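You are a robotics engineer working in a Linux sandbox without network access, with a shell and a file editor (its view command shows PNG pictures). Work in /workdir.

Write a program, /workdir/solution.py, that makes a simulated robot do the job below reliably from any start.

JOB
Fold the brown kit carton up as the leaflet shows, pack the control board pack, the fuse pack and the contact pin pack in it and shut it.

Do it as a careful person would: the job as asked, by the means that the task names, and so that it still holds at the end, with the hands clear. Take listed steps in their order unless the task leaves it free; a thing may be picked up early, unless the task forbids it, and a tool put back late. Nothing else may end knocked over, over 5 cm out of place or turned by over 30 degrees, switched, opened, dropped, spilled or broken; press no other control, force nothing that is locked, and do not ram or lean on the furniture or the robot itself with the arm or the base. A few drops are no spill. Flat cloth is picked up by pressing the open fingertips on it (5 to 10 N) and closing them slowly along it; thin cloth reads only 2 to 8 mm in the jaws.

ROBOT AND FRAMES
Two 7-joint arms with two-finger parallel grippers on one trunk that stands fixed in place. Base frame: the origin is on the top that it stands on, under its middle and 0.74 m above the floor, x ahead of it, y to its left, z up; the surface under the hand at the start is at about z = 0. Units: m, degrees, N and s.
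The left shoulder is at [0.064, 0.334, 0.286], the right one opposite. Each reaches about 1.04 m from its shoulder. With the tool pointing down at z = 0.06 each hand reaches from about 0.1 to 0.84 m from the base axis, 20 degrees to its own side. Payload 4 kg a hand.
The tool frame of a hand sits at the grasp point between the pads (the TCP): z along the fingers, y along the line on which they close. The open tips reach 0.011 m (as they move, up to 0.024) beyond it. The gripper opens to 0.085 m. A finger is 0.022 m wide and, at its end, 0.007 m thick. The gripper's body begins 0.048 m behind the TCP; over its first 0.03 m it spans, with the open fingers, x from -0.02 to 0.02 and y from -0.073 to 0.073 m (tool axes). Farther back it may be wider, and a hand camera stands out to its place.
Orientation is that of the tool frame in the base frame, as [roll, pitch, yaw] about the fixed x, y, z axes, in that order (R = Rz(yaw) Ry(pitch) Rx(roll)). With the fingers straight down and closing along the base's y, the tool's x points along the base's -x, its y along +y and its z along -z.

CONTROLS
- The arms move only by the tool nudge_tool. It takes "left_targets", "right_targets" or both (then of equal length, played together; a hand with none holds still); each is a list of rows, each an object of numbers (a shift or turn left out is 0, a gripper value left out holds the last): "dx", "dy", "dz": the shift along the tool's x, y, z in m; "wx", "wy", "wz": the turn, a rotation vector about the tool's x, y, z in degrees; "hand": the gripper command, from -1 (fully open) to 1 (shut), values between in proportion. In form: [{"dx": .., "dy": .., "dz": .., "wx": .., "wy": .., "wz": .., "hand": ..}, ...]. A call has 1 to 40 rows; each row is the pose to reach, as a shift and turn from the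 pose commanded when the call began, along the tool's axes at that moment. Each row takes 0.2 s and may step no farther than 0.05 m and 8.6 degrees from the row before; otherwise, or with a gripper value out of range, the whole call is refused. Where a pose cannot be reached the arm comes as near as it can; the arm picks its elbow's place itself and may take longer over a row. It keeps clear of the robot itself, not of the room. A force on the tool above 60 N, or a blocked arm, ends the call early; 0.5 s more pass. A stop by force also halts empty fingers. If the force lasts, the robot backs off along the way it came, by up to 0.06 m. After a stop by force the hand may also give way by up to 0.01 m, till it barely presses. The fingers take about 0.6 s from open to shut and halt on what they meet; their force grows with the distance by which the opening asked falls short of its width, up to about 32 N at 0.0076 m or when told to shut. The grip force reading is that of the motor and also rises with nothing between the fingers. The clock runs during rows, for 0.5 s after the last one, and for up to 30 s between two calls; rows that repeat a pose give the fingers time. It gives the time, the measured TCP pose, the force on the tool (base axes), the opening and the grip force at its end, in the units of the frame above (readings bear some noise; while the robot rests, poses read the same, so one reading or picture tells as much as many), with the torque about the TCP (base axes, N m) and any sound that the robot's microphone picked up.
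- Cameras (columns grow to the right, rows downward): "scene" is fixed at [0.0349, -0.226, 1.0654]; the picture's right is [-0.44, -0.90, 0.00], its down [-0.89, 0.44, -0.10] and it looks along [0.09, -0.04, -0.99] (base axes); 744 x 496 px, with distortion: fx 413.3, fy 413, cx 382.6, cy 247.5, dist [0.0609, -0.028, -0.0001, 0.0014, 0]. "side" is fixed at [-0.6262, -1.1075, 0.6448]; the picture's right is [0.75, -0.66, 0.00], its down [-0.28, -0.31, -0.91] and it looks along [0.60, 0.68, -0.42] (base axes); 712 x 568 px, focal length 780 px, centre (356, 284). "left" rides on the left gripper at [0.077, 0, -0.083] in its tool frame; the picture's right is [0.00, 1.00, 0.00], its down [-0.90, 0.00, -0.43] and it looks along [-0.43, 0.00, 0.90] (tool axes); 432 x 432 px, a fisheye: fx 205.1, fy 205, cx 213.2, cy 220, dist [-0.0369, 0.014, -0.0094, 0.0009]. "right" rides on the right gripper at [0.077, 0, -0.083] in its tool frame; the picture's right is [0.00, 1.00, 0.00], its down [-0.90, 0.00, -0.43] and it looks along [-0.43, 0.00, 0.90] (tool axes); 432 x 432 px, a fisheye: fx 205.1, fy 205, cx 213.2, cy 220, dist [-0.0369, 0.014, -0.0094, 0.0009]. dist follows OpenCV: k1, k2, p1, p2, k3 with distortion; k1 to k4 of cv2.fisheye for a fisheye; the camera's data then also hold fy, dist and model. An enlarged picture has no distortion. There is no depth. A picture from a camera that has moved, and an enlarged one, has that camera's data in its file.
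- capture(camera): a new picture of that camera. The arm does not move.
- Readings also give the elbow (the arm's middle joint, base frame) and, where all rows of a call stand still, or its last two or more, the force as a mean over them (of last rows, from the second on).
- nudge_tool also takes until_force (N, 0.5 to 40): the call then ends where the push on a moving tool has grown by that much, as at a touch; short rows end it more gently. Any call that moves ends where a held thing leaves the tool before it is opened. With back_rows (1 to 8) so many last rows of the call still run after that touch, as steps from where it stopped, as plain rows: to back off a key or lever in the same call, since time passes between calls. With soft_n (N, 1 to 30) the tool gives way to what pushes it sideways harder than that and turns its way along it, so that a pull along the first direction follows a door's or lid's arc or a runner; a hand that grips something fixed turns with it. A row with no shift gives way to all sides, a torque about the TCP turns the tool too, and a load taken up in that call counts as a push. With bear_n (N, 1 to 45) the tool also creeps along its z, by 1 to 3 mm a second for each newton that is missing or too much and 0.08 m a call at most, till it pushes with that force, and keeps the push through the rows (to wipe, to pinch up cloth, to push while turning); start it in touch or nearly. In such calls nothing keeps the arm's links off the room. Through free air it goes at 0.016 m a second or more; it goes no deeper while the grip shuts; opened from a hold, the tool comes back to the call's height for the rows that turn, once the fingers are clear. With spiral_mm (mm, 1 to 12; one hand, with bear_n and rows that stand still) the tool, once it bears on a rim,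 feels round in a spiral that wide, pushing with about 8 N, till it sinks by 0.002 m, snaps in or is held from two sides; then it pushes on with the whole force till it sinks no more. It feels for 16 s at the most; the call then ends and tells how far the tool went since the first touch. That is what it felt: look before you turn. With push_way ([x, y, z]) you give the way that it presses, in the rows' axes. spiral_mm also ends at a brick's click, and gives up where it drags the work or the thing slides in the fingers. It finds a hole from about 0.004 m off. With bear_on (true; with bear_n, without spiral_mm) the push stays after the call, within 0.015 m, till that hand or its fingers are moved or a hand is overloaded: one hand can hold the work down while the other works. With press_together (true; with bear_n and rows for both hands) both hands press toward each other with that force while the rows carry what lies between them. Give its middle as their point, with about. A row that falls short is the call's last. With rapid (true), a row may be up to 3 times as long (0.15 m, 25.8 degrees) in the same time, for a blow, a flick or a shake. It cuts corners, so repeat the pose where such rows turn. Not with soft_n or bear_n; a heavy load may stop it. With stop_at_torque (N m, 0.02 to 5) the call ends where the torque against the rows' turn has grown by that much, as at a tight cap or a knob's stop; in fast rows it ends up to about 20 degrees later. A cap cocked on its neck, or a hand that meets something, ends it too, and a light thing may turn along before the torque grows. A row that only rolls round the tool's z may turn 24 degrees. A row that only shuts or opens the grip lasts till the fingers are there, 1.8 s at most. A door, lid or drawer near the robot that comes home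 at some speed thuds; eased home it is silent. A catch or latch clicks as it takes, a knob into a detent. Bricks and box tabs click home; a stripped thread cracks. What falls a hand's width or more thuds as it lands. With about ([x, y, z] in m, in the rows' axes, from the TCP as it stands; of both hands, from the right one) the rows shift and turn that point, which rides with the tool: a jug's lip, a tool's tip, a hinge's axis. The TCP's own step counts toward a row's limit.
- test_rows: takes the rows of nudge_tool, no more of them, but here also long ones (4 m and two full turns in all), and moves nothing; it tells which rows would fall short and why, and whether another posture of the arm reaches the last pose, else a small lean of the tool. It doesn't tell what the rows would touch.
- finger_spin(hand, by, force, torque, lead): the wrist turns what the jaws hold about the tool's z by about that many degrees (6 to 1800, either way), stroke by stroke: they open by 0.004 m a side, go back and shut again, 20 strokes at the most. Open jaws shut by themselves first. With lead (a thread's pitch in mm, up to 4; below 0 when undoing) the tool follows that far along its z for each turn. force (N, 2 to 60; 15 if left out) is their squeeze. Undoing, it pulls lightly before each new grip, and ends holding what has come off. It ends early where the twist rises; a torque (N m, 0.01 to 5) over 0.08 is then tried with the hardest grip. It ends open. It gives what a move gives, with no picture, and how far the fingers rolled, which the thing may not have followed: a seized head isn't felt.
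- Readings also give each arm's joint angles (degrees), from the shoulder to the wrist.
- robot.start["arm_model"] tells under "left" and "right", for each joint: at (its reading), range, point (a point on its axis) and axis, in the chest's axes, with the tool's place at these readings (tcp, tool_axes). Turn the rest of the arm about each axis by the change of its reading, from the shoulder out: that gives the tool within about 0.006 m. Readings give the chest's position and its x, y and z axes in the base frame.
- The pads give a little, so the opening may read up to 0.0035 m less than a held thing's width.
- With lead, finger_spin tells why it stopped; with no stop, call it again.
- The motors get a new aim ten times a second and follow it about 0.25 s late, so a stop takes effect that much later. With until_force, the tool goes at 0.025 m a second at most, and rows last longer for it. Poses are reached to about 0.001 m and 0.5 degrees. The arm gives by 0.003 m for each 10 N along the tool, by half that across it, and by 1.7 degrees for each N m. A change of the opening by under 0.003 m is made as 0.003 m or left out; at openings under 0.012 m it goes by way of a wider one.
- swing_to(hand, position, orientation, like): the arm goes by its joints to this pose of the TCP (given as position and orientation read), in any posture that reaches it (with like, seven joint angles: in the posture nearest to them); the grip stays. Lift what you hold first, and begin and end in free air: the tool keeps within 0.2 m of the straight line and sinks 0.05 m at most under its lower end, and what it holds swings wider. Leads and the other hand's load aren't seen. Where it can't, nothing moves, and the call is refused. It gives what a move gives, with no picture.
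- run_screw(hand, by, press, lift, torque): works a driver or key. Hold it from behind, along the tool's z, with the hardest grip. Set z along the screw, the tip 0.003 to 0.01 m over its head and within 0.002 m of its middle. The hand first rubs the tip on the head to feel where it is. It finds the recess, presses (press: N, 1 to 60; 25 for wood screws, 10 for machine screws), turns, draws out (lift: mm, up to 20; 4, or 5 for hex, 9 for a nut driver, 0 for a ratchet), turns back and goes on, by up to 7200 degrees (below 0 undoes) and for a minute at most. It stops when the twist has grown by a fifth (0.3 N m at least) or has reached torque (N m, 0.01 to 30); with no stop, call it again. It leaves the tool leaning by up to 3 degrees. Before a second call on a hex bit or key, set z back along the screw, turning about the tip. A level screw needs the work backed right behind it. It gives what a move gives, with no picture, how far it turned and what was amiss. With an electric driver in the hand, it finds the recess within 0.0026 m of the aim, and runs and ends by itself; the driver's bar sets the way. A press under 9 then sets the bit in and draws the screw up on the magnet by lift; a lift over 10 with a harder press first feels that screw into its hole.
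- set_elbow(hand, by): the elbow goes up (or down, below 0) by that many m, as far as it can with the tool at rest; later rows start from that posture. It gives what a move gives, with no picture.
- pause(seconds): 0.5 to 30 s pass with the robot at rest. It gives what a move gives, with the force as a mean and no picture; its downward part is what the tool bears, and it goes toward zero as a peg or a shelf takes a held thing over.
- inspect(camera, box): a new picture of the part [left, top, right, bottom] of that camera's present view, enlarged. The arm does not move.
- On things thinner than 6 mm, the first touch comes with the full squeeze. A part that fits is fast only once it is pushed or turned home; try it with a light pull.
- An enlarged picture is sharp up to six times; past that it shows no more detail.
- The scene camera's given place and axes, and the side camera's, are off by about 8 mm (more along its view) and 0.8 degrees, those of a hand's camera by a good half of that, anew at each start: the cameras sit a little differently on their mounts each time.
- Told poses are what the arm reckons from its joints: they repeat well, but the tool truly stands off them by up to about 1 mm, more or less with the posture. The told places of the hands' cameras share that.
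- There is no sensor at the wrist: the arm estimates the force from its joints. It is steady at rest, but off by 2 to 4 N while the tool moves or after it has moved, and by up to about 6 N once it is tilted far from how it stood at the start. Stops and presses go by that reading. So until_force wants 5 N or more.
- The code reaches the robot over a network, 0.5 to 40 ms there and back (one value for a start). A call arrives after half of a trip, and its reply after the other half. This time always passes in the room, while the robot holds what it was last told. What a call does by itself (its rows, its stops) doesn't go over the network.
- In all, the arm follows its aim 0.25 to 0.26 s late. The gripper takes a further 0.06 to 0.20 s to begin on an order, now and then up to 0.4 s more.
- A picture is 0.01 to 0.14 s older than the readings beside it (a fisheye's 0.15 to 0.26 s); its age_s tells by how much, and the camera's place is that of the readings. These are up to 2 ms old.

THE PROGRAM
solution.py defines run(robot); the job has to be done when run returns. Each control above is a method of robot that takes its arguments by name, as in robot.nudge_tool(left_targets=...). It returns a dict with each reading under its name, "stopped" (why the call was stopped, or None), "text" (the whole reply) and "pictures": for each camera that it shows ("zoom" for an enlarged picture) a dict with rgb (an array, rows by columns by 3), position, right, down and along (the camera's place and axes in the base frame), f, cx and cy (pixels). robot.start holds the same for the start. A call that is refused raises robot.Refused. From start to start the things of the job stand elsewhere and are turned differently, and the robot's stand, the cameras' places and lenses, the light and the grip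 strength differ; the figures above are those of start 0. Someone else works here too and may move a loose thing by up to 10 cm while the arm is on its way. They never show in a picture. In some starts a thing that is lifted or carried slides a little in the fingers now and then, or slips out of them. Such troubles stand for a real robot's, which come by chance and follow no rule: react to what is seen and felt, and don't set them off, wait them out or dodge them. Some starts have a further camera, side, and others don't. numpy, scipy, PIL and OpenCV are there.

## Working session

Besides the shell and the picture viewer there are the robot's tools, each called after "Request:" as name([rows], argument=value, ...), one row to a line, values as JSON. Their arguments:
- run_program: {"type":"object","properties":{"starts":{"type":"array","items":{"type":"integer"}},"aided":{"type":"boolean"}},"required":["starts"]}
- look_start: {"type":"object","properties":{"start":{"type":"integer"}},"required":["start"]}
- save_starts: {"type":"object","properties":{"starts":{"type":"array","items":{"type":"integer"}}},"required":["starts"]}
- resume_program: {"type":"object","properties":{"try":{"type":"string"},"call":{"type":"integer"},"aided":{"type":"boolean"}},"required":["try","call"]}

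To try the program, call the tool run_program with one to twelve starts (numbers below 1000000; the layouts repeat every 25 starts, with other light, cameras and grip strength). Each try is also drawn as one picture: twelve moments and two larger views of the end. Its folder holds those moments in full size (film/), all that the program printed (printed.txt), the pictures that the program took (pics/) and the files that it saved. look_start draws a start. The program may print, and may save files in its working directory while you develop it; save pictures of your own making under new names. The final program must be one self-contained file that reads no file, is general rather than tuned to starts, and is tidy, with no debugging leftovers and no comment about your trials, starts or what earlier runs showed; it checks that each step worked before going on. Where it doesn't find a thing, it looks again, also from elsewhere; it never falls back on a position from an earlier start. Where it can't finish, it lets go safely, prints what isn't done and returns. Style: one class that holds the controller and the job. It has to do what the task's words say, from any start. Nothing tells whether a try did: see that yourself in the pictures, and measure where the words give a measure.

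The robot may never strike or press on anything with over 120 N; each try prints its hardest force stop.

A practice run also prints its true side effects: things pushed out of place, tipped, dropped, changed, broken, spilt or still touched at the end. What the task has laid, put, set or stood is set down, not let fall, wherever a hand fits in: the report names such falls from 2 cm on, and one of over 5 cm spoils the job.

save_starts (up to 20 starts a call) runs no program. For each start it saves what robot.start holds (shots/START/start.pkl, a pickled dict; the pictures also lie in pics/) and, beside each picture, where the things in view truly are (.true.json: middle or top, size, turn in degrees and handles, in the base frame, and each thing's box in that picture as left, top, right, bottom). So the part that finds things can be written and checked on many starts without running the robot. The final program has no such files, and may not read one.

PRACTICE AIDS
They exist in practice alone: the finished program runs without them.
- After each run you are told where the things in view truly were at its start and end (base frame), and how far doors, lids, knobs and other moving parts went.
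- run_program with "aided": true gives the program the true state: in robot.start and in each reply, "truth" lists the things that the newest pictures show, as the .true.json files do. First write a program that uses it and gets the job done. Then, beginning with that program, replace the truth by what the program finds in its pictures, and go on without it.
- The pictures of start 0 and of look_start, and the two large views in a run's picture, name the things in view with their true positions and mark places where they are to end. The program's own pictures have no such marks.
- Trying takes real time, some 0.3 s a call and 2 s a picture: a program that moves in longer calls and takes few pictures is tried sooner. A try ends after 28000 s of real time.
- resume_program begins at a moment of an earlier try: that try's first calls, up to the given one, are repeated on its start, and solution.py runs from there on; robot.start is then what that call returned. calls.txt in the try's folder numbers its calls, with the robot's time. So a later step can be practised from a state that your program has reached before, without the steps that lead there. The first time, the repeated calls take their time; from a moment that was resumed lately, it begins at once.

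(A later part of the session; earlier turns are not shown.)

```bash
cd /workdir/dev; sed -n 1,400p p3_job.py
```

```text
    # ------------------------------------------------------------------ the carton's frame

    def at(self, u, v, height=CARD / 2):
        return apply(self.carton, (u, v, height - CARD / 2))

    @property
    def across(self):
        return self.carton[:3, 0]

    @property
    def lengthwise(self):
        return self.carton[:3, 1]

    def crease(self, name, offset=0.0):
        """A point of a panel's crease, the way outward and the way up from it when unfolded."""
        panel = PANELS[name]
        pose = self.carton @ panel_pose(panel.parent, self.angles)
        return apply(pose, panel.crease + offset * np.abs(np.cross(panel.way, UP))), pose[:3, :3] @ panel.way, pose[:3, 2]

    def closings(self):
        return self.across, -self.across, self.lengthwise, -self.lengthwise

    def slanted(self, axes, degrees):
        """These tool axes with the wrist leaning across the carton, to its far side."""
        return turn(np.cross(UP, self.across), degrees) @ axes

    # ------------------------------------------------------------------ pinning the carton down

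    def pins(self, *spots):
        """Shut fingertips bear on the flat card at one of these spots (u, v, cost), if the table is under it."""
        moves, spots = [], [spot for spot in spots if self.inland[cells(self.at(*spot[:2]))] > 0.02]
        leans = [np.zeros(3)] + [size * turn(UP, bearing) @ self.across for size in (16, 30) for bearing in range(0, 360, 45)]
        for closing, lean in product(self.closings(), leans):
            axes = tool_axes(closing, lean)
            for (u, v, cost), hand in product(spots, HANDS):
                down = tip_at(self.at(u, v, CARD) - tip_corner(axes, -UP), axes)
                moves.append(Move(hand, [moved(down, 0.085 * UP), down], cost + (np.linalg.norm(lean) / 45) ** 2, (u, v, 0.014)))
        return moves

    def rim_pins(self, places):
        """The fingertips, leaning outward, bear on the outer edge of the rim and leave the opening free."""
        moves, out = [], -self.lengthwise
        for u, hand, closing, lean, slant in product(places, HANDS, self.closings()[:2], (28, 36), (0, 14, 26)):
            axes = self.slanted(tool_axes(closing, lean * out), slant)
            down = self.corner_at(self.at(u, -0.072, 0.0555 + FINGER_THICK * abs(axes[2, 1])), axes)
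            moves.append(Move(hand, [moved(down, 0.05 * UP), down], (slant / 25) ** 2 - lean / 50, (u, -0.078, 0.008)))
        return moves

    def corner_at(self, point, axes):
        """Shut fingertips that lean out over the front wall, with the middle of their upper edge at this point."""
        edge = max((FINGER_WIDTH / 2 * axes[:, 0], FINGER_THICK * axes[:, 1]), key=lambda half: abs(unit(half) @ self.lengthwise))
        return tip_at(point - edge * np.sign(edge @ self.lengthwise), axes)

    def pin(self, move):
        """Feels for the card, then bears on it by aiming so much below it."""
        hand, down, depth = move.hand, self.corrected(move.steps[-1]), move.tag[2]
        self.play({hand: [moved(down, 0.016 * UP)]}, 0.025)
        self.pinning = (hand, move.tag)
        met = self.play({hand: [moved(down, -0.006 * UP)]}, 0.005, until_force=32)
        early = self.lag(hand)[2] - 0.006
        if not (met and abs(early) < 0.0045 and self.play({hand: [moved(down, (early - depth) * UP)]}, 0.005)
                and self.lag(hand)[2] > depth / 2):
            self.unpin()
            raise Stuck("a fingertip did not come down on the card")

    def unpin(self):
        if self.pinning:
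            hand, self.pinning = self.pinning[0], None
            self.rise(hand)

    def rise(self, hand, height=0.09):
        now = self.aim[hand]
        self.play({hand: [moved(now, max(0.015, height - tip_of(now)[2]) * UP)]}, 0.025)

    def pair(self, fold, without=()):
        """The best way for both arms to make a fold: (cost, the working arm's plan, the pinning arm's plan).

        There is no plan for the pinning arm if it can stay as it is.
        """
        best = (np.inf, None, None)
        for work in fold.works(fold.name) if self.mount_gap(apply(self.carton, self.swept(fold))) > 0 else ():
            self.update_obstacles((*without, *work.moving))
            plans = [plan for plan in self.plans(work.moves) if plan.cost < best[0] - 0.5]
            self.update_obstacles(without)
            if plans and self.pinning and any(self.pinning[1] == pin.tag for pin in work.pins):
                holder = self.balls_now(self.pinning[0])
                cost, plan = self.best_beside(plans, OTHER[self.pinning[0]], [holder], best[0])
                if plan and self.clearance(holder, 0.005, work.by_rim) > 0:
                    best = (cost, plan, None)
            if plans and best[0] > plans[0].cost + 1:
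                hands = {OTHER[plan.move.hand] for plan in plans}
                fresh = self.best_pair(plans, self.plans([pin for pin in work.pins if pin.hand in hands], 0.005, work.by_rim))
                best = fresh if fresh[0] < best[0] - 0.5 else best
        self.update_obstacles()
        return best

    def stage(self, plan, pin):
        """Pins the carton and brings the other hand to the start of its move. Tells whether all is ready for it."""
        self.planned = self.carton
        if pin:
            self.unpin()
            self.take_up(pin, plan)
            self.track()
            if apart(self.carton, self.planned) > 0.015:
                return False
            self.pin(pin.move)
        elif not self.travel(plan.move.hand, plan.joints[0], plan.move.steps[0].width):
            return False
        self.track()
        return bool(self.pinning) and apart(self.carton, self.planned) < 0.015

    def corrected(self, step):
        """A planned step, moved along with what the carton has moved since."""
        return Step(self.carton @ np.linalg.inv(self.planned) @ step.pose, step.width)

    def perform(self, hand, strokes, shift=0.0):
        for stroke in strokes:
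            self.do(hand, Stroke(*stroke), shift)

    def do(self, hand, stroke, shift=0.0):
        if not self.play({hand: [moved(self.corrected(step), shift) for step in stroke.steps]}, stroke.pace):
            raise Stuck("a hand was stopped on its way")
        if stroke.hold:
            self.note(self.robot.pause(seconds=stroke.hold))

    # ------------------------------------------------------------------ folding a panel that lies flat

    def nose_at(self, point, out, axes):
        """The shut fingertips with their lower front edge at this point, facing against `out`."""
        corner = tip_corner(axes, -out - UP)
        return tip_at(point - corner - UP * (tip_corner(axes, -UP)[2] - corner[2]), axes)

    def lift_grips(self, out):
        """Ways to hold the shut fingers against a cut edge, with what each costs."""
        along = np.cross(out, UP)
        for sign, lean in product((1, -1), (4, 14, 24)):
            yield tool_axes(sign * along, -lean * out), lean / 40
            yield tool_axes(sign * out, -lean * out), lean / 40 + 3
            for slant in (-10, 10):
                yield tool_axes(sign * out, slant * along - lean * out), lean / 40 + 4

    def lift_strokes(self, crease, out, length, axes, gap=0.009):
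        """The fingertips bear on a panel's cut edge and lift it a little by friction; then they bear on it anew."""
        def nose(radius, degrees):
            return self.nose_at(crease + turn(np.cross(out, UP), degrees) @ (radius * out - 0.002 * UP), out, axes)

        down, touch = nose(length + gap, 0), nose(length - 0.008, 0)
        short = [nose(length - 0.009, a) for a in np.linspace(5, 31, 6)]
        return [([moved(down, 0.09 * UP), moved(down, 0.012 * UP)], 0.025), ([down, touch], 0.005), (short, 0.006, 3),
                ([moved(short[-1], 0.024 * out), moved(down, 0.008 * UP), down, nose(length - 0.005, 0)], 0.008)]

    def lift(self, name, move):
        """Plays a move that begins with lift strokes. A flat panel's edge is found by feel, and must come along."""
        hand, (approach, touch, short, again, *rest) = move.hand, move.tag
        out = self.carton[:3, :3] @ PANELS[name].way
        self.perform(hand, [approach])
        if self.angles.get(name, 0) > 12:
            return self.perform(hand, [(again.steps[2:], again.pace), *rest])
        self.perform(hand, [(touch.steps[:1], 0.005)], -0.0025 * UP)
        ground = self.lag(hand)[2] - 0.003 if self.lag(hand)[2] > 0.001 else 0.0
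        for wanted, height in ((0.0055, 0), (0.006, 0.0013), (0.0065, -0.0005), (0.005, 0.002), (0.0075, 0.0005)):
            shift = (ground + height) * UP
            self.perform(hand, [touch], shift)
            for _ in range(3):
                missing = wanted - self.lag(hand) @ out
                if abs(missing) < 0.001:
                    break
                shift = shift - 1.2 * missing * out
                self.perform(hand, [(touch.steps[-1:], 0.005)], shift)
            self.perform(hand, [short], shift)
            if self.lag(hand) @ out > 0.0025:
                return self.perform(hand, [again, *rest], shift)
            self.perform(hand, [(again.steps[:2], 0.02)], shift)
        self.rise(hand)
        raise Stuck("the edge of a panel does not come up")

    def flat_work(self, name, length, angle, offset, spots):
        """Shut fingers carry a panel past upright and hold it there, so that it springs back to where it is wanted."""
        moves = []
        crease, out, up = self.crease(name, offset)
        points = [crease + turn(np.cross(out, up), a) @ ((length - 0.009) * out - CARD / 2 * up)
                  for a in np.linspace(6, angle, int(angle / 6))]
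        for axes, cost in self.lift_grips(out):
            arc = [self.nose_at(point, out, axes) for point in points]
            back = arc[:int(len(arc) * 0.45):-2]
            strokes = self.lift_strokes(crease, out, length, axes) + [(arc, 0.008, 6), (back + [moved(back[-1], 0.06 * UP)], 0.02)]
            moves += [move_of(hand, strokes, 5 * abs(offset) + cost) for hand in HANDS]
        return Work(moves, self.pins(*spots), [other for other in PANELS if name in (other, PANELS[other].parent)])

    def side_works(self, name):
        sign = PANELS[name].way[0]
        return (self.flat_work(name, 0.048, 162, v, [(-sign * 0.02, v, 0), (-sign * 0.06, v, 0)]) for v in (0, -0.045, 0.045))

    def wing_works(self, name):
        u = -PANELS[name].way[0] * 0.05
        return [self.flat_work(name, 0.040, 155, 0, [(u, 0.21, 0), (u, 0.18, 1), (u, 0.24, 1)])]

    def flap_works(self, name):
        return (self.flat_work(name, 0.0394, 102, u, [(u, 0.05, 0), (u, 0.15, 0), (u, 0, 0.3)]) for u in (0, -0.04, 0.04))

    # ------------------------------------------------------------------ the ears

    def ear_works(self, name):
        """Shut fingers sweep an ear round its upright crease, well past square, with their knuckles above the walls."""
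        moves = []
        crease, out, up = self.crease(name)
        inward, side = unit(up * (1, 1, 0)), self.crease(PANELS[name].parent)[0]
        hinge = side + out * (out @ (crease - side)) - 0.0012 * inward
        leans = [np.zeros(3), 12 * inward, 12 * out, 22 * inward, 14 * (inward - out), 14 * (inward + out)]
        for closing, lean in product(self.closings(), leans):
            if abs(closing @ inward) > 0.7 and lean @ inward < 10:      # the fingers' backs would push the side wall over
                continue
            axes = tool_axes(closing, lean)
            knuckle = 0.02 * abs(axes[2, 1]) + 0.012 * abs(axes[2, 0]) + 0.041 * (1 + axes[2, 2])

            def against(degrees, height):
                fold = turn(np.cross(out, inward), degrees)
                push, height = fold @ inward, height + knuckle
                overhang = max(0.0, push @ axes[:, 2] / axes[2, 2]) * (0.046 - height)
                return tip_at(hinge + height * UP + 0.042 * fold @ out - (CARD / 2 + overhang) * push - tip_corner(axes, push) * (1, 1, 0), axes)

            arc = [against(*pair) for pair in np.linspace((-56, 0.02), (145, 0.012), 21)]
            back = [against(*pair) for pair in np.linspace((130, 0.011), (70, 0.006), 5)]
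            strokes = [([moved(arc[0], 0.08 * UP), arc[0]], 0.025), (arc, 0.015, 5), (back + [moved(back[-1], 0.08 * UP)], 0.02)]
            moves += [move_of(hand, strokes, (np.linalg.norm(lean) / 16) ** 2) for hand in HANDS]
        return [Work(moves, self.pins(*((u, v, 0) for u in (-0.03, 0.03) for v in (-0.045, 0.045)), (0, 0.1, 0.2), (0, -0.1, 0.2)))]

    # ------------------------------------------------------------------ the front wall

    def front_pins(self):
        return self.pins((0, 0.09, 0), (0, 0.05, 0.3), (0, 0.15, 0.5))

    def inner_wall(self, wall, roll):
        """With the front wall and the roll at these angles: the inner wall's outer face at its crease,
        the way along it and the way out of it."""
        rim = np.interp(roll, (0, 20, 110, 180), (0, 10, 20, 65))
        pose = self.carton @ panel_pose("inner", {"front": wall, "rim": rim, "inner": roll - rim})
        return apply(pose, PANELS["inner"].crease - CARD / 2 * UP), -pose[:3, 1], -pose[:3, 2]

    def bend_works(self, _):
        """Shut fingers bend the inner wall's own crease. They bear toward it all the way, which spares the rim's."""
        moves, out = [], -self.lengthwise
        for hand, (axes, cost) in product(HANDS, self.lift_grips(out)):
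            arc = []
            for roll in np.linspace(14, 120, 21):
                crease, along, normal = self.inner_wall(0, roll)
                below = np.interp(roll, (45, 100, 135), (0.008, 0.014, 0.018))
                arc.append(self.nose_at(crease + 0.04 * along + below * (axes[:, 2] if normal @ axes[:, 2] > 0 else -along), out, axes))
            back = arc[-2:8:-2]
            moves.append(move_of(hand, self.lift_strokes(self.at(0, -0.128), out, 0.0482, axes)
                                 + [(arc, 0.008, 2), (back + [moved(back[-1], 0.01 * out + 0.05 * UP)], 0.015)], cost))
        return [Work(moves, self.front_pins(), FRONT)]

    def pinch_works(self, _):
        """One open finger stands the inner wall up. Then the hand grips it, presses its crease on the table and bends it on."""
        moves, out, crease = [], -self.lengthwise, self.at(0, -0.131)
        for hand, sign, slant in product(HANDS, (1, -1), (0, -12, 12)):
            axes = tool_axes(sign * out, slant * self.across)

            def behind(degrees):
                return tip_at(crease + turn(np.cross(out, UP), degrees) @ (0.046 * out) - 0.028 * out - 0.011 * UP, axes, 0.06)

            def gripping(degrees, reach, width=0.0):
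                fold = turn(np.cross(out, UP), degrees - 90)
                return tip_at(crease + fold @ (reach * UP), fold @ axes, width)

            start = moved(behind(24), 0.008 * out)
            moves.append(move_of(hand, [
                ([moved(start, 0.07 * UP), start], 0.025), ([behind(a) for a in np.linspace(24, 84, 9)], 0.008),
                ([gripping(90, 0.028, 0.012)], 0.007), ([gripping(90, 0.028)], 0.01), ([gripping(90, 0.021), gripping(117, 0.014)], 0.003),
                ([gripping(117, 0.009)], 0.0004, 1), ([gripping(98, 0.02), gripping(80, 0.022)], 0.005), ([gripping(80, 0.022, 0.04)], 0.01),
                ([gripping(80, 0.09, 0.04)], 0.02)], (slant / 12) ** 2))
        return [Work(moves, self.front_pins(), FRONT)]

    def front_works(self, _):
        """Shut fingers lift the front wall by the corner that the bent inner wall makes, and stand it up against the ears."""
        moves = []
        crease, out, up = self.crease("front")
        points = [crease + turn(np.cross(out, up), a) @ (np.interp(a, (30, 80), (0.047, 0.038)) * out - CARD / 2 * up)
                  for a in np.linspace(6, 90, 15)]
        for hand, (axes, cost) in product(HANDS, self.lift_grips(out)):
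            arc = [self.nose_at(point, out, axes) for point in points]
            back = arc[:5:-2]
            moves.append(move_of(hand, self.lift_strokes(crease, out, 0.056, axes, 0.045) + [
                (arc, 0.008, 5), (back + [moved(back[-1], 0.02 * out), moved(back[-1], 0.02 * out + 0.07 * UP)], 0.02)], cost))
        return [Work(moves, self.front_pins(), FRONT)]

    def roll_works(self, _):
        """The back of the shut fingers rolls the inner wall over the ears; then their knuckle bears on the rim
        while their tips push the wall home, so that its tabs drop into the slots."""
        moves, out = [], -self.lengthwise
        path = [(40, 45), (51, 60), (58, 68), (65, 76), (72, 84), (77, 92), (81, 100), (84, 108), (86, 116), (88, 124),
                (89, 132), (90, 140), (90, 148), (90, 156), (90, 164), (90, 172)]
        for hand, sign, slant in product(HANDS, (1, -1), (0, -10, 10)):
            def leaning(degrees):
                return turn(np.cross(out, UP), degrees) @ tool_axes(sign * out, slant * self.across)

            def tips(*places):
                return [tip_at(self.at(0, v, height), leaning(lean)) for lean, v, height in places]

            arc, axes = [], leaning(4)
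            for wall, roll in path:
                crease, along, normal = self.inner_wall(wall, roll)
                back = 0.004 * (normal + axes[:, 2]) + 0.0075 * np.clip(normal @ axes[:, 1] / 0.4, -1, 1) * axes[:, 1]
                arc.append(tip_at(crease + np.interp(roll, (100, 172), (0.03, 0.036)) * along + back, axes))
            moves.append(move_of(hand, [
                ([moved(arc[0], 0.04 * UP), arc[0]], 0.025), (arc[:7], 0.008), (arc[7:], 0.005),
                (tips((4, -0.060, 0.015), (4, -0.065, 0.014), (4, -0.065, 0.001), (8, -0.068, 0.001), (8, -0.068, -0.004)), 0.003),
                (tips((8, -0.068, 0), (14, -0.074, 0)), 0.002), (tips((14, -0.074, -0.01)), 0.003),
                (tips((8, -0.062, 0.008), (8, -0.05, 0.022), (4, -0.05, 0.062), (0, -0.069, 0.062)), 0.02),
                (tips((0, -0.069, 0.035)), 0.005), (tips((0, -0.069, 0.1)), 0.02)], (slant / 12) ** 2))
        return [Work(moves, self.front_pins(), FRONT)]

    def roll(self, _, move):
        hand, (*rolling, slide, press, clear, seat, away) = move.hand, move.tag
        self.sounds.clear()
        self.perform(hand, rolling)
        for deeper in (0, 0.002, 0.004):
            if not self.sounds:
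                self.perform(hand, [slide, press], -deeper * self.lengthwise)
        if self.sounds:
            return self.perform(hand, [clear, seat, away])
        self.perform(hand, [clear, away])
        raise Stuck("the tabs of the front wall do not click into their slots")

    # ------------------------------------------------------------------ the back wall and the lid

    def lid_works(self, _):
        """A hand pinches a wing and swings back wall and lid up in one piece."""
        moves, out, now = [], self.lengthwise, self.angles["back"] + 0.55 * self.angles["lid"]
        for side, hand, sign, first, last in product((1, -1), HANDS, (1, -1), (20, 0, -20), (-36, -50)):
            def holding(angle, width=0.0):
                axes = tool_axes(sign * self.across, np.interp(angle, (0, 95), (first, last)) * out)
                pose = self.carton @ panel_pose("lid", {"back": angle, "lid": -0.02 * angle})
                return tip_at(apply(pose, (side * 0.086, 0.182, 0.026)) + 0.012 * axes[:, 2], axes, width)

            down, free = holding(now, 0.03), holding(84, 0.02)
            moves.append(move_of(hand, [
                ([moved(down, 0.07 * UP), down], 0.025), ([holding(now)], 0.01), ([holding(a) for a in np.linspace(now + 6, 94, 15)], 0.015, 5),
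                ([holding(84)], 0.02), ([free], 0.01), ([moved(free, -0.05 * free.pose[:3, 2])], 0.025)], 1.5 - (first - last) / 50))
        return [Work(moves, self.pins(*((u, v, 0) for u in (-0.05, 0, 0.05) for v in (-0.04, -0.015))), LID),
                Work(moves, self.rim_pins((0, -0.045, 0.045)), LID, True)]

    def shut_work(self, u):
        """One open finger carries the lid over, drawing it forward, which keeps the back wall up.
        Then the hand slides back till its other finger stands behind the back wall, and presses the lid home."""
        moves, out, now = [], self.lengthwise, (self.angles["back"], self.angles["lid"])

        def on_lid(back, lid, reach):
            pose = self.carton @ panel_pose("lid", {"back": back, "lid": lid})
            return apply(pose, PANELS["lid"].crease + (u, reach, -CARD / 2)), pose[:3, 2]

        for hand, sign, slant in product(HANDS, (1, -1), (0, 13, 24)):
            def leaning(degrees):
                return self.slanted(tool_axes(sign * out, degrees * out), slant)

            def pressing(lid, reach, lean, back=90):
                point, push = on_lid(back, lid, reach)
                return tip_at(point - open_tip(leaning(lean), -out, push), leaning(lean), WIDE)

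            def caging(lid, lean, gap=0.0):
                step, along = pressing(lid, 0.08, lean), on_lid(90, lid, 1)[0] - on_lid(90, lid, 0)[0]
                rear = tip_of(step) + WIDE / 2 * sign * step.pose[:3, 1] - self.at(0, 0.0785 + gap)
                return moved(step, -along * (rear @ out) / (along @ out))

            axes = leaning(19)
            if sum(now) < 75:
                over = [tip_at(on_lid(back, lid, 0.1446)[0] + below * axes[:, 2] + (WIDE / 2 + 0.0115) * sign * axes[:, 1], axes, WIDE)
                        for back, lid, below in np.linspace((now[0] - 10, now[1], 0.034), (84, 8, 0.026), 7)]
                over = [moved(step, max(0.0, 0.024 - tip_of(step)[2]) * UP) for step in over]
                over += [pressing(lid, 0.115, 19) for lid in (15, 25, 35, 45, 53, 60, 65)]
            else:
                over = [pressing(lid, 0.115, 19, back) for back, lid in np.linspace(np.minimum(now, (85, 55)) - 8, (90, 65), 8)]
            start = moved(over[0], 0.02 * out)
            moves.append(move_of(hand, [
                ([moved(start, 0.06 * UP), start], 0.025), (over, 0.012),
                ([caging(65, 19, 0.009), caging(65, 31, 0.009), caging(64, 31)], 0.006),
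                ([caging(68, 29), caging(73, 27), caging(78, 24)], 0.004), ([caging(82, 22), caging(87, 19), caging(91.5, 17)], 0.004, 4),
                ([caging(86, 17, 0.004), moved(caging(86, 17, 0.004), 0.08 * UP)], 0.008)], (slant / 20) ** 2 + 8 * abs(u)))
        return Work(moves, self.rim_pins((u,)), LID, True)

    def shut_works(self, _):
        return (self.shut_work(u) for u in (0.03, 0, 0.045))

    def tuck_strokes(self, u, pinning):
        """The pinning hand leaves the rim, folds the flap in with the edge of its fingertips, goes down with it
        and draws back. It goes a little farther than the flap, since both hands give."""
        lean = np.degrees(np.arctan2(pinning[:, 2] @ self.lengthwise, -pinning[2, 2]))
        axes = turn(np.cross(UP, self.lengthwise), lean - 13) @ pinning

        def on_flap(lid, flap, reach, farther):
            pose = self.carton @ panel_pose("flap", {"back": 90, "lid": lid, "flap": flap})
            return self.corner_at(apply(pose, PANELS["flap"].crease + (u, reach, -CARD / 2)) + farther * self.lengthwise, axes)

        arc = [on_flap(*place) for place in np.linspace((64, self.angles["flap"] - 8, 0.033, 0), (64, 102, 0.025, 0.005), 10)]
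        down = [on_flap(lid, 102, reach, 0.005) for lid, reach in ((68, 0.024), (73, 0.023), (78, 0.021))]
        return [([self.corner_at(self.at(u, -0.082, 0.058), pinning), self.corner_at(self.at(u, -0.108, 0.075), pinning),
                  self.corner_at(self.at(u, -0.102, 0.118), axes), moved(arc[0], -0.008 * axes[:, 2])], 0.015), (arc, 0.004), (down, 0.004),
                ([moved(down[-1], -0.02 * self.lengthwise + 0.004 * UP), moved(down[-1], -0.05 * self.lengthwise + 0.05 * UP)], 0.01)]
```

```bash
cd /workdir/dev; sed -n 401,760p p3_job.py
```

```text
    def shut(self, _, move):
        hand, (approach, over, cage, lower, press, away) = move.hand, move.tag
        other, (u, _, _) = self.pinning
        self.perform(hand, [approach, over, cage])
        self.pinning, self.planned, drift = None, self.carton.copy(), self.planned
        reach, fold, follow, back = self.tuck_strokes(u, self.aim[other].pose[:3, :3])
        self.perform(other, [reach, fold])
        self.planned = drift
        self.play({hand: [self.corrected(step) for step in lower.steps], other: follow[0]}, 0.004)
        self.play({other: back[0]}, 0.01)
        if self.lag(hand)[2] > 0.003:
            raise Stuck("the flap does not go in behind the front wall")
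        self.perform(hand, [press, away])

    # ------------------------------------------------------------------ making room

    def drag_moves(self, goal):
        """The open fingertips bear on a flat panel and take the carton along to the goal.

        They can turn it only while it slides, so on a short way they rub it to and fro.
        """
        rubs = int((0.012 * abs(turn_between(self.carton, goal)) - np.linalg.norm((goal - self.carton)[:2, 3])) / 0.036 + 0.8)
        poses = poses_between(self.carton, goal, max(5, 2 * rubs + 1))
        if rubs > 0:
            poses = [shifted(pose, *(0.018 * np.sin(k * np.pi / 2) * pose[:2, 1]), 0) for k, pose in enumerate(poses)]
        spots = [(0, 0.03, self.across, 0.1), (0, -0.03, self.across, 0.2)]
        if self.angles["back"] < 5:
            spots += [(0, 0.1, self.across, 0), (0, 0.2, self.lengthwise, 0.3)]
            spots += [(u, 0.02, self.lengthwise, 0.3) for u in (-0.04, 0.04)]
            spots += [(0, v, self.across, 0.3) for v in (0.17, 0.22) if self.angles["near wing"] < 5]
        moves = []
        for (u, v, way, cost), sign, lean in product(spots, (1, -1), (0, -14, 14, -28, 28)):
            axes = tool_axes(sign * way, lean * np.cross(way, UP))
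            down = np.linalg.inv(self.carton) @ tip_at(self.at(u, v, CARD + FINGER_WIDTH / 2 * abs(axes[2, 0])), axes, WIDE).pose
            path = [Step(pose @ down, WIDE) for pose in poses]
            if self.inland[cells([apply(step.pose, (0, y, 0)) for step in path for y in (-0.046, 0.046)])].min() > 0.005:
                moves += [Move(hand, [moved(path[0], 0.08 * UP), *path, moved(path[-1], 0.08 * UP)], cost + (lean / 25) ** 2, goal) for hand in HANDS]
        return moves

    def drag(self, goal):
        """One pull toward the goal, or as much of the way as a hand can follow. The card lags behind the fingers."""
        self.unpin()
        self.planned, parts = self.carton, [toward(self.carton, goal, share) for share in (1.15, 0.75, 0.4)]
        self.update_obstacles(without=(*PANELS, *self.packed))
        plan = next((plans[0] for part in parts if (plans := self.plans(self.drag_moves(part), slack=0.005))), None)
        self.update_obstacles()
        if not plan:
            raise Stuck("no hand can draw the carton to where there is room")
        self.make_way(plan)
        self.take_up(plan)
        self.track()
        if apart(self.carton, self.planned) > 0.012:
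            return
        hand, (_, *path, above) = plan.move.hand, plan.move.steps
        self.play({hand: [moved(path[0], 0.008 * UP)]}, 0.025)
        sink = 0.003
        for _ in range(3):
            self.play({hand: [moved(path[0], -sink * UP)]}, 0.004)
            missing = 0.003 - self.lag(hand)[2]
            if abs(missing) < 0.0008:
                break
            sink += missing
        self.play({hand: [moved(step, -sink * UP) for step in path]}, 0.008)
        self.play({hand: [above]}, 0.02)
        self.carton = toward(self.carton, plan.move.tag, 0.8)
        self.track()

    def swept(self, fold):
        """Points of the carton, in its own frame, at several moments of a fold."""
        return np.concatenate([self.carton_points(np.eye(4), angles={
            **self.angles, **{name: (1 - k) * self.angles[name] + k * angle for name, angle in fold.after.items()}}) for k in (0, 0.4, 0.7, 1)])

    def mount_gap(self, points):
        """How far those of the points that are off the table keep from the robot's fixed parts."""
        points, mounts = points[(points[:, 2] > 0.02) & (points[:, 0] < 0.15)], self.mounts[self.mounts[:, 2] < 0.2]
        return (np.linalg.norm(points[:, None] - mounts[:, :3], axis=-1) - mounts[:, 3]).min(initial=1)

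    def stations(self, fold):
        """The poses that leave room for the fold, and to which the carton can be slid without touching a thing
        that has to stay; and how unhandy each is."""
        side, shape, swept = np.sign(self.lengthwise[1]), self.carton_points(np.eye(4))[::2], self.swept(fold)
        things = np.concatenate([self.leaflet[self.leaflet[:, 2] < 0.05], self.clutter, [(9, 9, 9)]])
        things, mounts = cKDTree(things[:, :2]), self.mounts[self.mounts[:, 2] < 0.03]

        def room(pose):
            points = apply(pose, shape)
            return min(things.query(points[:, :2], distance_upper_bound=0.03)[0].min(), self.mount_gap(points) + 0.01)

        def cost(pose):
            into_mounts = (mounts[:, 3] - np.linalg.norm(apply(pose, shape)[:, None, :2] - mounts[:, :2], axis=-1)).max()
            return (30 * abs(pose[0, 3] - 0.24) + 8 * abs(side * pose[1, 3] + 0.075) + 4 * abs(pose[1, 0])
                    + 20 * max(0.0, into_mounts) + 5 * apart(pose, self.carton) - 0.5 * (pose is self.carton))

        grid = [frame(turn(UP, yaw) @ np.diag([1, side, 1]), (x, side * y, CARD / 2))
                for x, y, yaw in product(np.arange(0.09, 0.29, 0.015), np.arange(-0.195, 0.17, 0.04), (0, -12, 12))]
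        least = min(0.007, room(self.carton) - 0.002)
        poses = [pose for pose in grid if self.inland[cells(pose[:3, 3])] > 0.055 and room(pose) > 0.012
                 and self.mount_gap(apply(pose, swept)) > 0.008
                 and all(room(between) > least for between in poses_between(self.carton, pose, 6)[1:-1])]
        poses += [self.carton] * bool(self.mount_gap(apply(self.carton, swept)) > 0)
        return poses, np.array([cost(pose) for pose in poses])

    def station_for(self, fold):
        """The handiest pose in which the arms can make the fold, once the packs are out of the way."""
        here, pinning, best = self.carton, self.pinning, (np.inf, None)
        poses, costs = self.stations(fold)
        places, self.pinning = np.reshape(poses, (-1, 4, 4))[:, :2, 3], None
        for tried in range(min(50, len(poses))):
            k = costs.argmin()
            self.carton, costs[k] = poses[k], np.inf
            costs += 1.5 * np.exp(-(((places - places[k]) / (0.02, 0.06)) ** 2).sum(1))
            best = min(best, (self.pair(fold, tuple(self.packs))[0], self.carton), key=lambda pair: pair[0])
            if best[0] < FAIR + tried / 6:
                break
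        self.carton, self.pinning = here, pinning
        self.update_obstacles()
        if best[1] is None:
            raise Stuck("there is no place where both hands reach the carton")
        return best[1]

    def slide_to(self, goal):
        """Sets the packs that are in the way aside, and slides the carton to the goal."""
        for _ in range(5):
            swept = np.concatenate([self.carton_points(pose) for pose in poses_between(self.carton, goal, 8)])
            for name in list(self.packs):
                if cKDTree(swept[:, :2]).query(self.pack_points(name)[:, :2])[0].min() < 0.05:
                    self.set_aside(name, swept)
            if apart(self.carton, goal) < 0.008:
                return
            self.drag(goal)

    def make_room(self, fold):
        """Brings the carton to where the arms can make the fold, unless it lies there. Gives the two arms' plans."""
        cost, plan, pin = self.pair(fold)
        for limit in (FAIR + 1, FAIR + 8, np.inf):
            if cost < limit:
                break
            self.slide_to(self.station_for(fold))
            cost, plan, pin = self.pair(fold)
        if plan is None:
            raise Stuck("the two hands cannot both reach the carton")
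        return plan, pin

    # ------------------------------------------------------------------ the packs

    def grasp_moves(self, name, poses, grips, spare):
        """A hand comes down round a pack that lies at one of the poses (pose, cost).

        A grip is (hand, the pack's axis to close along, its sign, lean).
        """
        moves = []
        for (pose, cost), grip in product(poses, grips):
            hand, axis, sign, lean = grip
            closing = sign * pose[:3, axis]
            axes = tool_axes(closing, lean * np.cross(closing, UP))
            width = PACKS[name].size[axis]
            tip = pose[:3, 3] + (0.004 + FINGER_WIDTH / 2 * abs(axes[2, 0])) * UP + 0.004 * axes[:, 2] * (1, 1, 0)
            down = Step(tip_at(tip, axes, width).pose, min(WIDE, width + spare))
            moves.append(Move(hand, [moved(down, 0.1 * UP), moved(down, 0.05 * UP), down], cost + (lean / 25) ** 2, (grip, pose)))
        return moves

    def take_moves(self, name, grips):
        inside = np.linalg.norm((self.packs[name] - self.carton)[:2, 3]) < 0.09
        return self.grasp_moves(name, [(self.packs[name], 0)], grips, 0.01 if inside else 0.022)

    def put_plans(self, name, poses, grips):
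        poses = [(shifted(pose, 0, 0, half), cost) for pose, cost in poses for half in (0, 180)]
        return self.plans(self.grasp_moves(name, poses, grips, 0.007), slack=0.012)

    def carry_plans(self, name, poses, axes):
        """The best way for one hand to take a pack up and to set it down at one of the poses; None if there is none."""
        self.update_obstacles(without=(name,))
        takes = self.plans(self.take_moves(name, product(HANDS, axes, (1, -1), (0, -16, 16, -32, 32, -44, 44))), slack=0.008)
        takes = {plan.move.tag[0]: plan for plan in takes[::-1]}
        pairs = [(takes[put.move.tag[0]], put) for put in self.put_plans(name, poses, list(takes))]
        self.update_obstacles()
        return min(pairs, default=None, key=lambda pair: pair[0].cost + pair[1].cost + 0.1 * abs(pair[0].joints[0, 6] - pair[1].joints[0, 6]))

    def pick(self, name, take):
        """Takes a pack up. Tells whether it lay where it had been seen and is in the fingers."""
        grip, seen = take.move.tag
        hand, width = grip[0], PACKS[name].size[grip[1]]
        self.unpin()
        self.make_way(take)
        self.take_up(take)
        if not self.find_pack(name, self.look(hand)) or apart(self.packs[name], seen, 0.05) > 0.012:
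            return False
        above, _, down = self.take_moves(name, [grip])[0].steps
        self.play({hand: [above, moved(down, 0.028 * UP)]}, 0.03)
        if self.play({hand: [down]}, 0.008, until_force=12):
            self.grip(hand, width - 0.009)
            if abs(self.measured(hand).width - width + 0.001) < 0.004:
                self.carrying = hand
                del self.packs[name]
                self.update_obstacles()
            else:
                self.grip(hand, down.width)
        self.play({hand: [Step(above.pose, self.aim[hand].width)]}, 0.02)
        return self.holds()

    def holds(self):
        """Tells whether a pack is still in the fingers."""
        if self.carrying and self.measured(self.carrying).width < self.aim[self.carrying].width + 0.003:
            self.carrying = None
        return bool(self.carrying)

    def hover(self, put):
        """Carries the pack to above its place. Tells whether it is still held."""
        self.make_way(put)
        self.take_up(put._replace(move=put.move._replace(steps=[self.aim[put.move.hand]])))
        return self.holds()

    def set_down(self, hand, down, leeway=0.06):
        """Lowers the pack till it stands and lets it go, unless it meets something more than `leeway` too early."""
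        shut = self.aim[hand].width
        self.play({hand: [Step(moved(down, 0.06 * UP).pose, shut)]}, 0.02)
        self.play({hand: [Step(moved(down, -0.002 * UP).pose, shut)]}, 0.005, until_force=10)
        if (self.measured(hand).pose - down.pose)[2, 3] < leeway:
            self.carrying = None
            self.grip(hand, down.width)
        self.rise(hand, 0.11)

    def set_aside(self, name, swept):
        """Carries a pack to a bare place near by, outside the area in which the carton is moved and worked on."""
        axes = [axis for axis in (0, 1) if PACKS[name].size[axis] < WIDE - 0.015]
        for _ in range(4):
            across, along = MAP[..., 0], MAP[..., 1] * np.sign(self.lengthwise[1])
            unused = ~((across > 0.03) & (across < 0.43) & (along > -0.38) & (along < 0.32))
            unused[cells(np.concatenate([swept, *(self.pack_points(other) for other in self.packs if other != name)]))] = False
            room = np.minimum(np.minimum(self.open, self.inland) + 0.015, distance_in(unused))[::6, ::6]
            spots = MAP[::6, ::6][room > 0.065]
            to_arm = np.min([np.linalg.norm(spots[:, :2] - arm["points"][0, :2], axis=1) for arm in self.arms.values()], axis=0)
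            costs = (2 * np.linalg.norm(spots - self.packs[name][:3, 3], axis=1) + 40 * np.clip(0.09 - room[room > 0.065], 0, None)
                     + 30 * np.clip(0.26 - to_arm, 0, None) + 20 * np.clip(np.abs(spots[:, 0] - 0.22) - 0.13, 0, None)
                     + 20 * np.clip(0.4 - np.abs(spots[:, 1]), 0, None))
            batches = np.array_split(np.argsort(costs), 1 + len(costs) // 12)
            plans = next(filter(None, (self.carry_plans(name, [(on_table(*spots[k, :2], yaw), costs[k]) for k in batch for yaw in (0, 90)], axes)
                                       for batch in batches)), None)
            if not plans:
                raise Stuck(f"no hand can set the {name} aside")
            take, put = plans
            if self.pick(name, take) and self.hover(put):
                self.set_down(put.move.hand, put.move.steps[-1])
                self.packs[name] = put.move.tag[1]
                if self.find_pack(name, self.look(put.move.hand)):
                    return self.update_obstacles()
            self.seek_pack(name)
        raise Stuck(f"the {name} cannot be set aside")

    def place_of(self, name):
        pack = PACKS[name]
        length = self.across if pack.across else self.lengthwise
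        return frame(np.column_stack([length, np.cross(UP, length), UP]), self.at(*pack.place, CARD))

    def carry_in(self, name):
        """Carries a pack to its place in the carton. Tells whether it was set down and is seen there."""
        plans = self.carry_plans(name, [(self.place_of(name), 0)], [0 if PACKS[name].across else 1])
        if not plans:
            self.set_aside(name, self.carton_points())
            return False
        (take, put), hand, self.planned = plans, plans[0].move.hand, self.carton
        if not self.pick(name, take):
            return False
        while put and self.hover(put):
            self.track()
            if apart(self.carton, self.planned) < 0.015:
                self.set_down(hand, self.corrected(put.move.steps[-1]), 0.014)
                if not self.holds():
                    self.packs[name] = self.place_of(name)
                    return self.find_pack(name, self.look(hand))
                break
            put, self.planned = next(iter(self.put_plans(name, [(self.place_of(name), 0)], [take.move.tag[0]])), None), self.carton
        if self.holds() and self.hover(take):
            self.set_down(hand, take.move.steps[-1])
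        return False

    def pack(self, name):
        if name not in self.packs:
            self.seek_pack(name)
        for allowed in (0.004, 0.005, 0.006, 0.007, 0.008, 0.008):
            if not self.carry_in(name):
                self.seek_pack(name)
            elif apart(self.packs[name], self.place_of(name), 0.03) < allowed:
                self.packed[name] = np.linalg.inv(self.carton) @ self.packs.pop(name)
                return self.update_obstacles()
        raise Stuck(f"the {name} does not get to its place")

    # ------------------------------------------------------------------ the job

    def folds(self):
        """The folds in their order; the last one shuts the carton."""
        def plain(_, move):
            self.perform(move.hand, move.tag)

        sides = [Fold(f"{end} side", self.side_works, self.lift, {f"{end} side": 89, f"{end} front ear": -32, f"{end} back ear": -32}, 78)
                 for end in ("far", "near")]
        ears = [Fold(f"{end} {which} ear", self.ear_works, plain, {f"{end} {which} ear": 85}, 55)
                for end, which in product(("far", "near"), ("front", "back"))]
        return [*sides, *ears,
                Fold("inner", self.bend_works, self.lift, {"inner": 42, "rim": 6}, 24),
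                Fold("inner", self.pinch_works, plain, {"inner": 63, "rim": 4}, 45),
                Fold("front", self.front_works, self.lift, {"front": 45}, 25),
                Fold("rim", self.roll_works, self.roll, {"front": 90, "rim": 85, "inner": 95, "far side": 89, "near side": 89,
                                                         "far front ear": 90, "near front ear": 90}, 0),
                Fold("flap", self.flap_works, self.lift, {"flap": 50}, 30),
                *(Fold(f"{end} wing", self.wing_works, self.lift, {f"{end} wing": 88}, 76) for end in ("near", "far")),
                Fold("back", self.lid_works, plain, {"back": 37, "lid": -4}, 25),
                Fold("lid", self.shut_works, self.shut, {"lid": 91, "back": 88, "flap": 91}, 80)]

    def make(self, fold):
        """Makes a fold and looks at it; makes it again if it has not taken, or if the carton slid away under the hand."""
        trouble, may_slide = "the carton does not stay in its place", fold.name in (*FRONT, *LID[:2])
        for _ in range(6):
            plan, pin = self.make_room(fold)
            before, finished = self.angles, False
            try:
                if not self.stage(plan, pin):
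                    self.unpin()
                    continue
                staged = self.carton
                fold.play(fold.name, plan.move)
                self.angles, finished, trouble = {**self.angles, **fold.after}, True, f"the {fold.name} does not stay folded"
            except Stuck as reason:
                trouble = str(reason)
                if self.aim[plan.move.hand].width < plan.move.steps[0].width:
                    self.grip(plan.move.hand, 0.025)
                self.hands_off()
            self.track(folded=[name for name, angle in fold.after.items() if name in (fold.name, "lid") or abs(angle - before[name]) > 12])
            if finished and self.angles[fold.name] >= fold.least:
                if may_slide or apart(self.carton, staged) < 0.008:
                    return
                may_slide = True
                self.unpin()
        raise Stuck(trouble)

    def hands_off(self):
        """Sets down what is carried, and takes both hands up off the work."""
        if self.holds():
            now = self.measured(self.carrying)
            self.set_down(self.carrying, moved(Step(now.pose, now.width + 0.012), (0.004 - tip_of(now)[2]) * UP), np.inf)
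        rise = max(0.015, 0.1 - min(tip_of(self.aim[hand])[2] for hand in HANDS))
        if not self.play({hand: [moved(self.aim[hand], rise * UP)] for hand in HANDS}):
            for hand in HANDS:
                self.rise(hand)
        self.pinning = None

    def run(self):
        *folds, shutting = self.folds()
        steps = [("finding the carton", self.survey), ("laying the blank out", lambda: self.slide_to(self.station_for(folds[0])))]
        steps += [(f"folding the {fold.name}", partial(self.make, fold)) for fold in folds]
        steps += [("making room to shut the carton", partial(self.make_room, shutting))]
        steps += [(f"packing the {name}", partial(self.pack, name)) for name in PACKS]
        steps += [("shutting the carton", partial(self.make, shutting))]
        try:
            while steps:
                steps[0][1]()
                steps.pop(0)
        except (Stuck, self.robot.Refused) as reason:
            print(f"Stopped, since {reason}. Not done: {', '.join(name for name, _ in steps)}.")
        self.hands_off()
```

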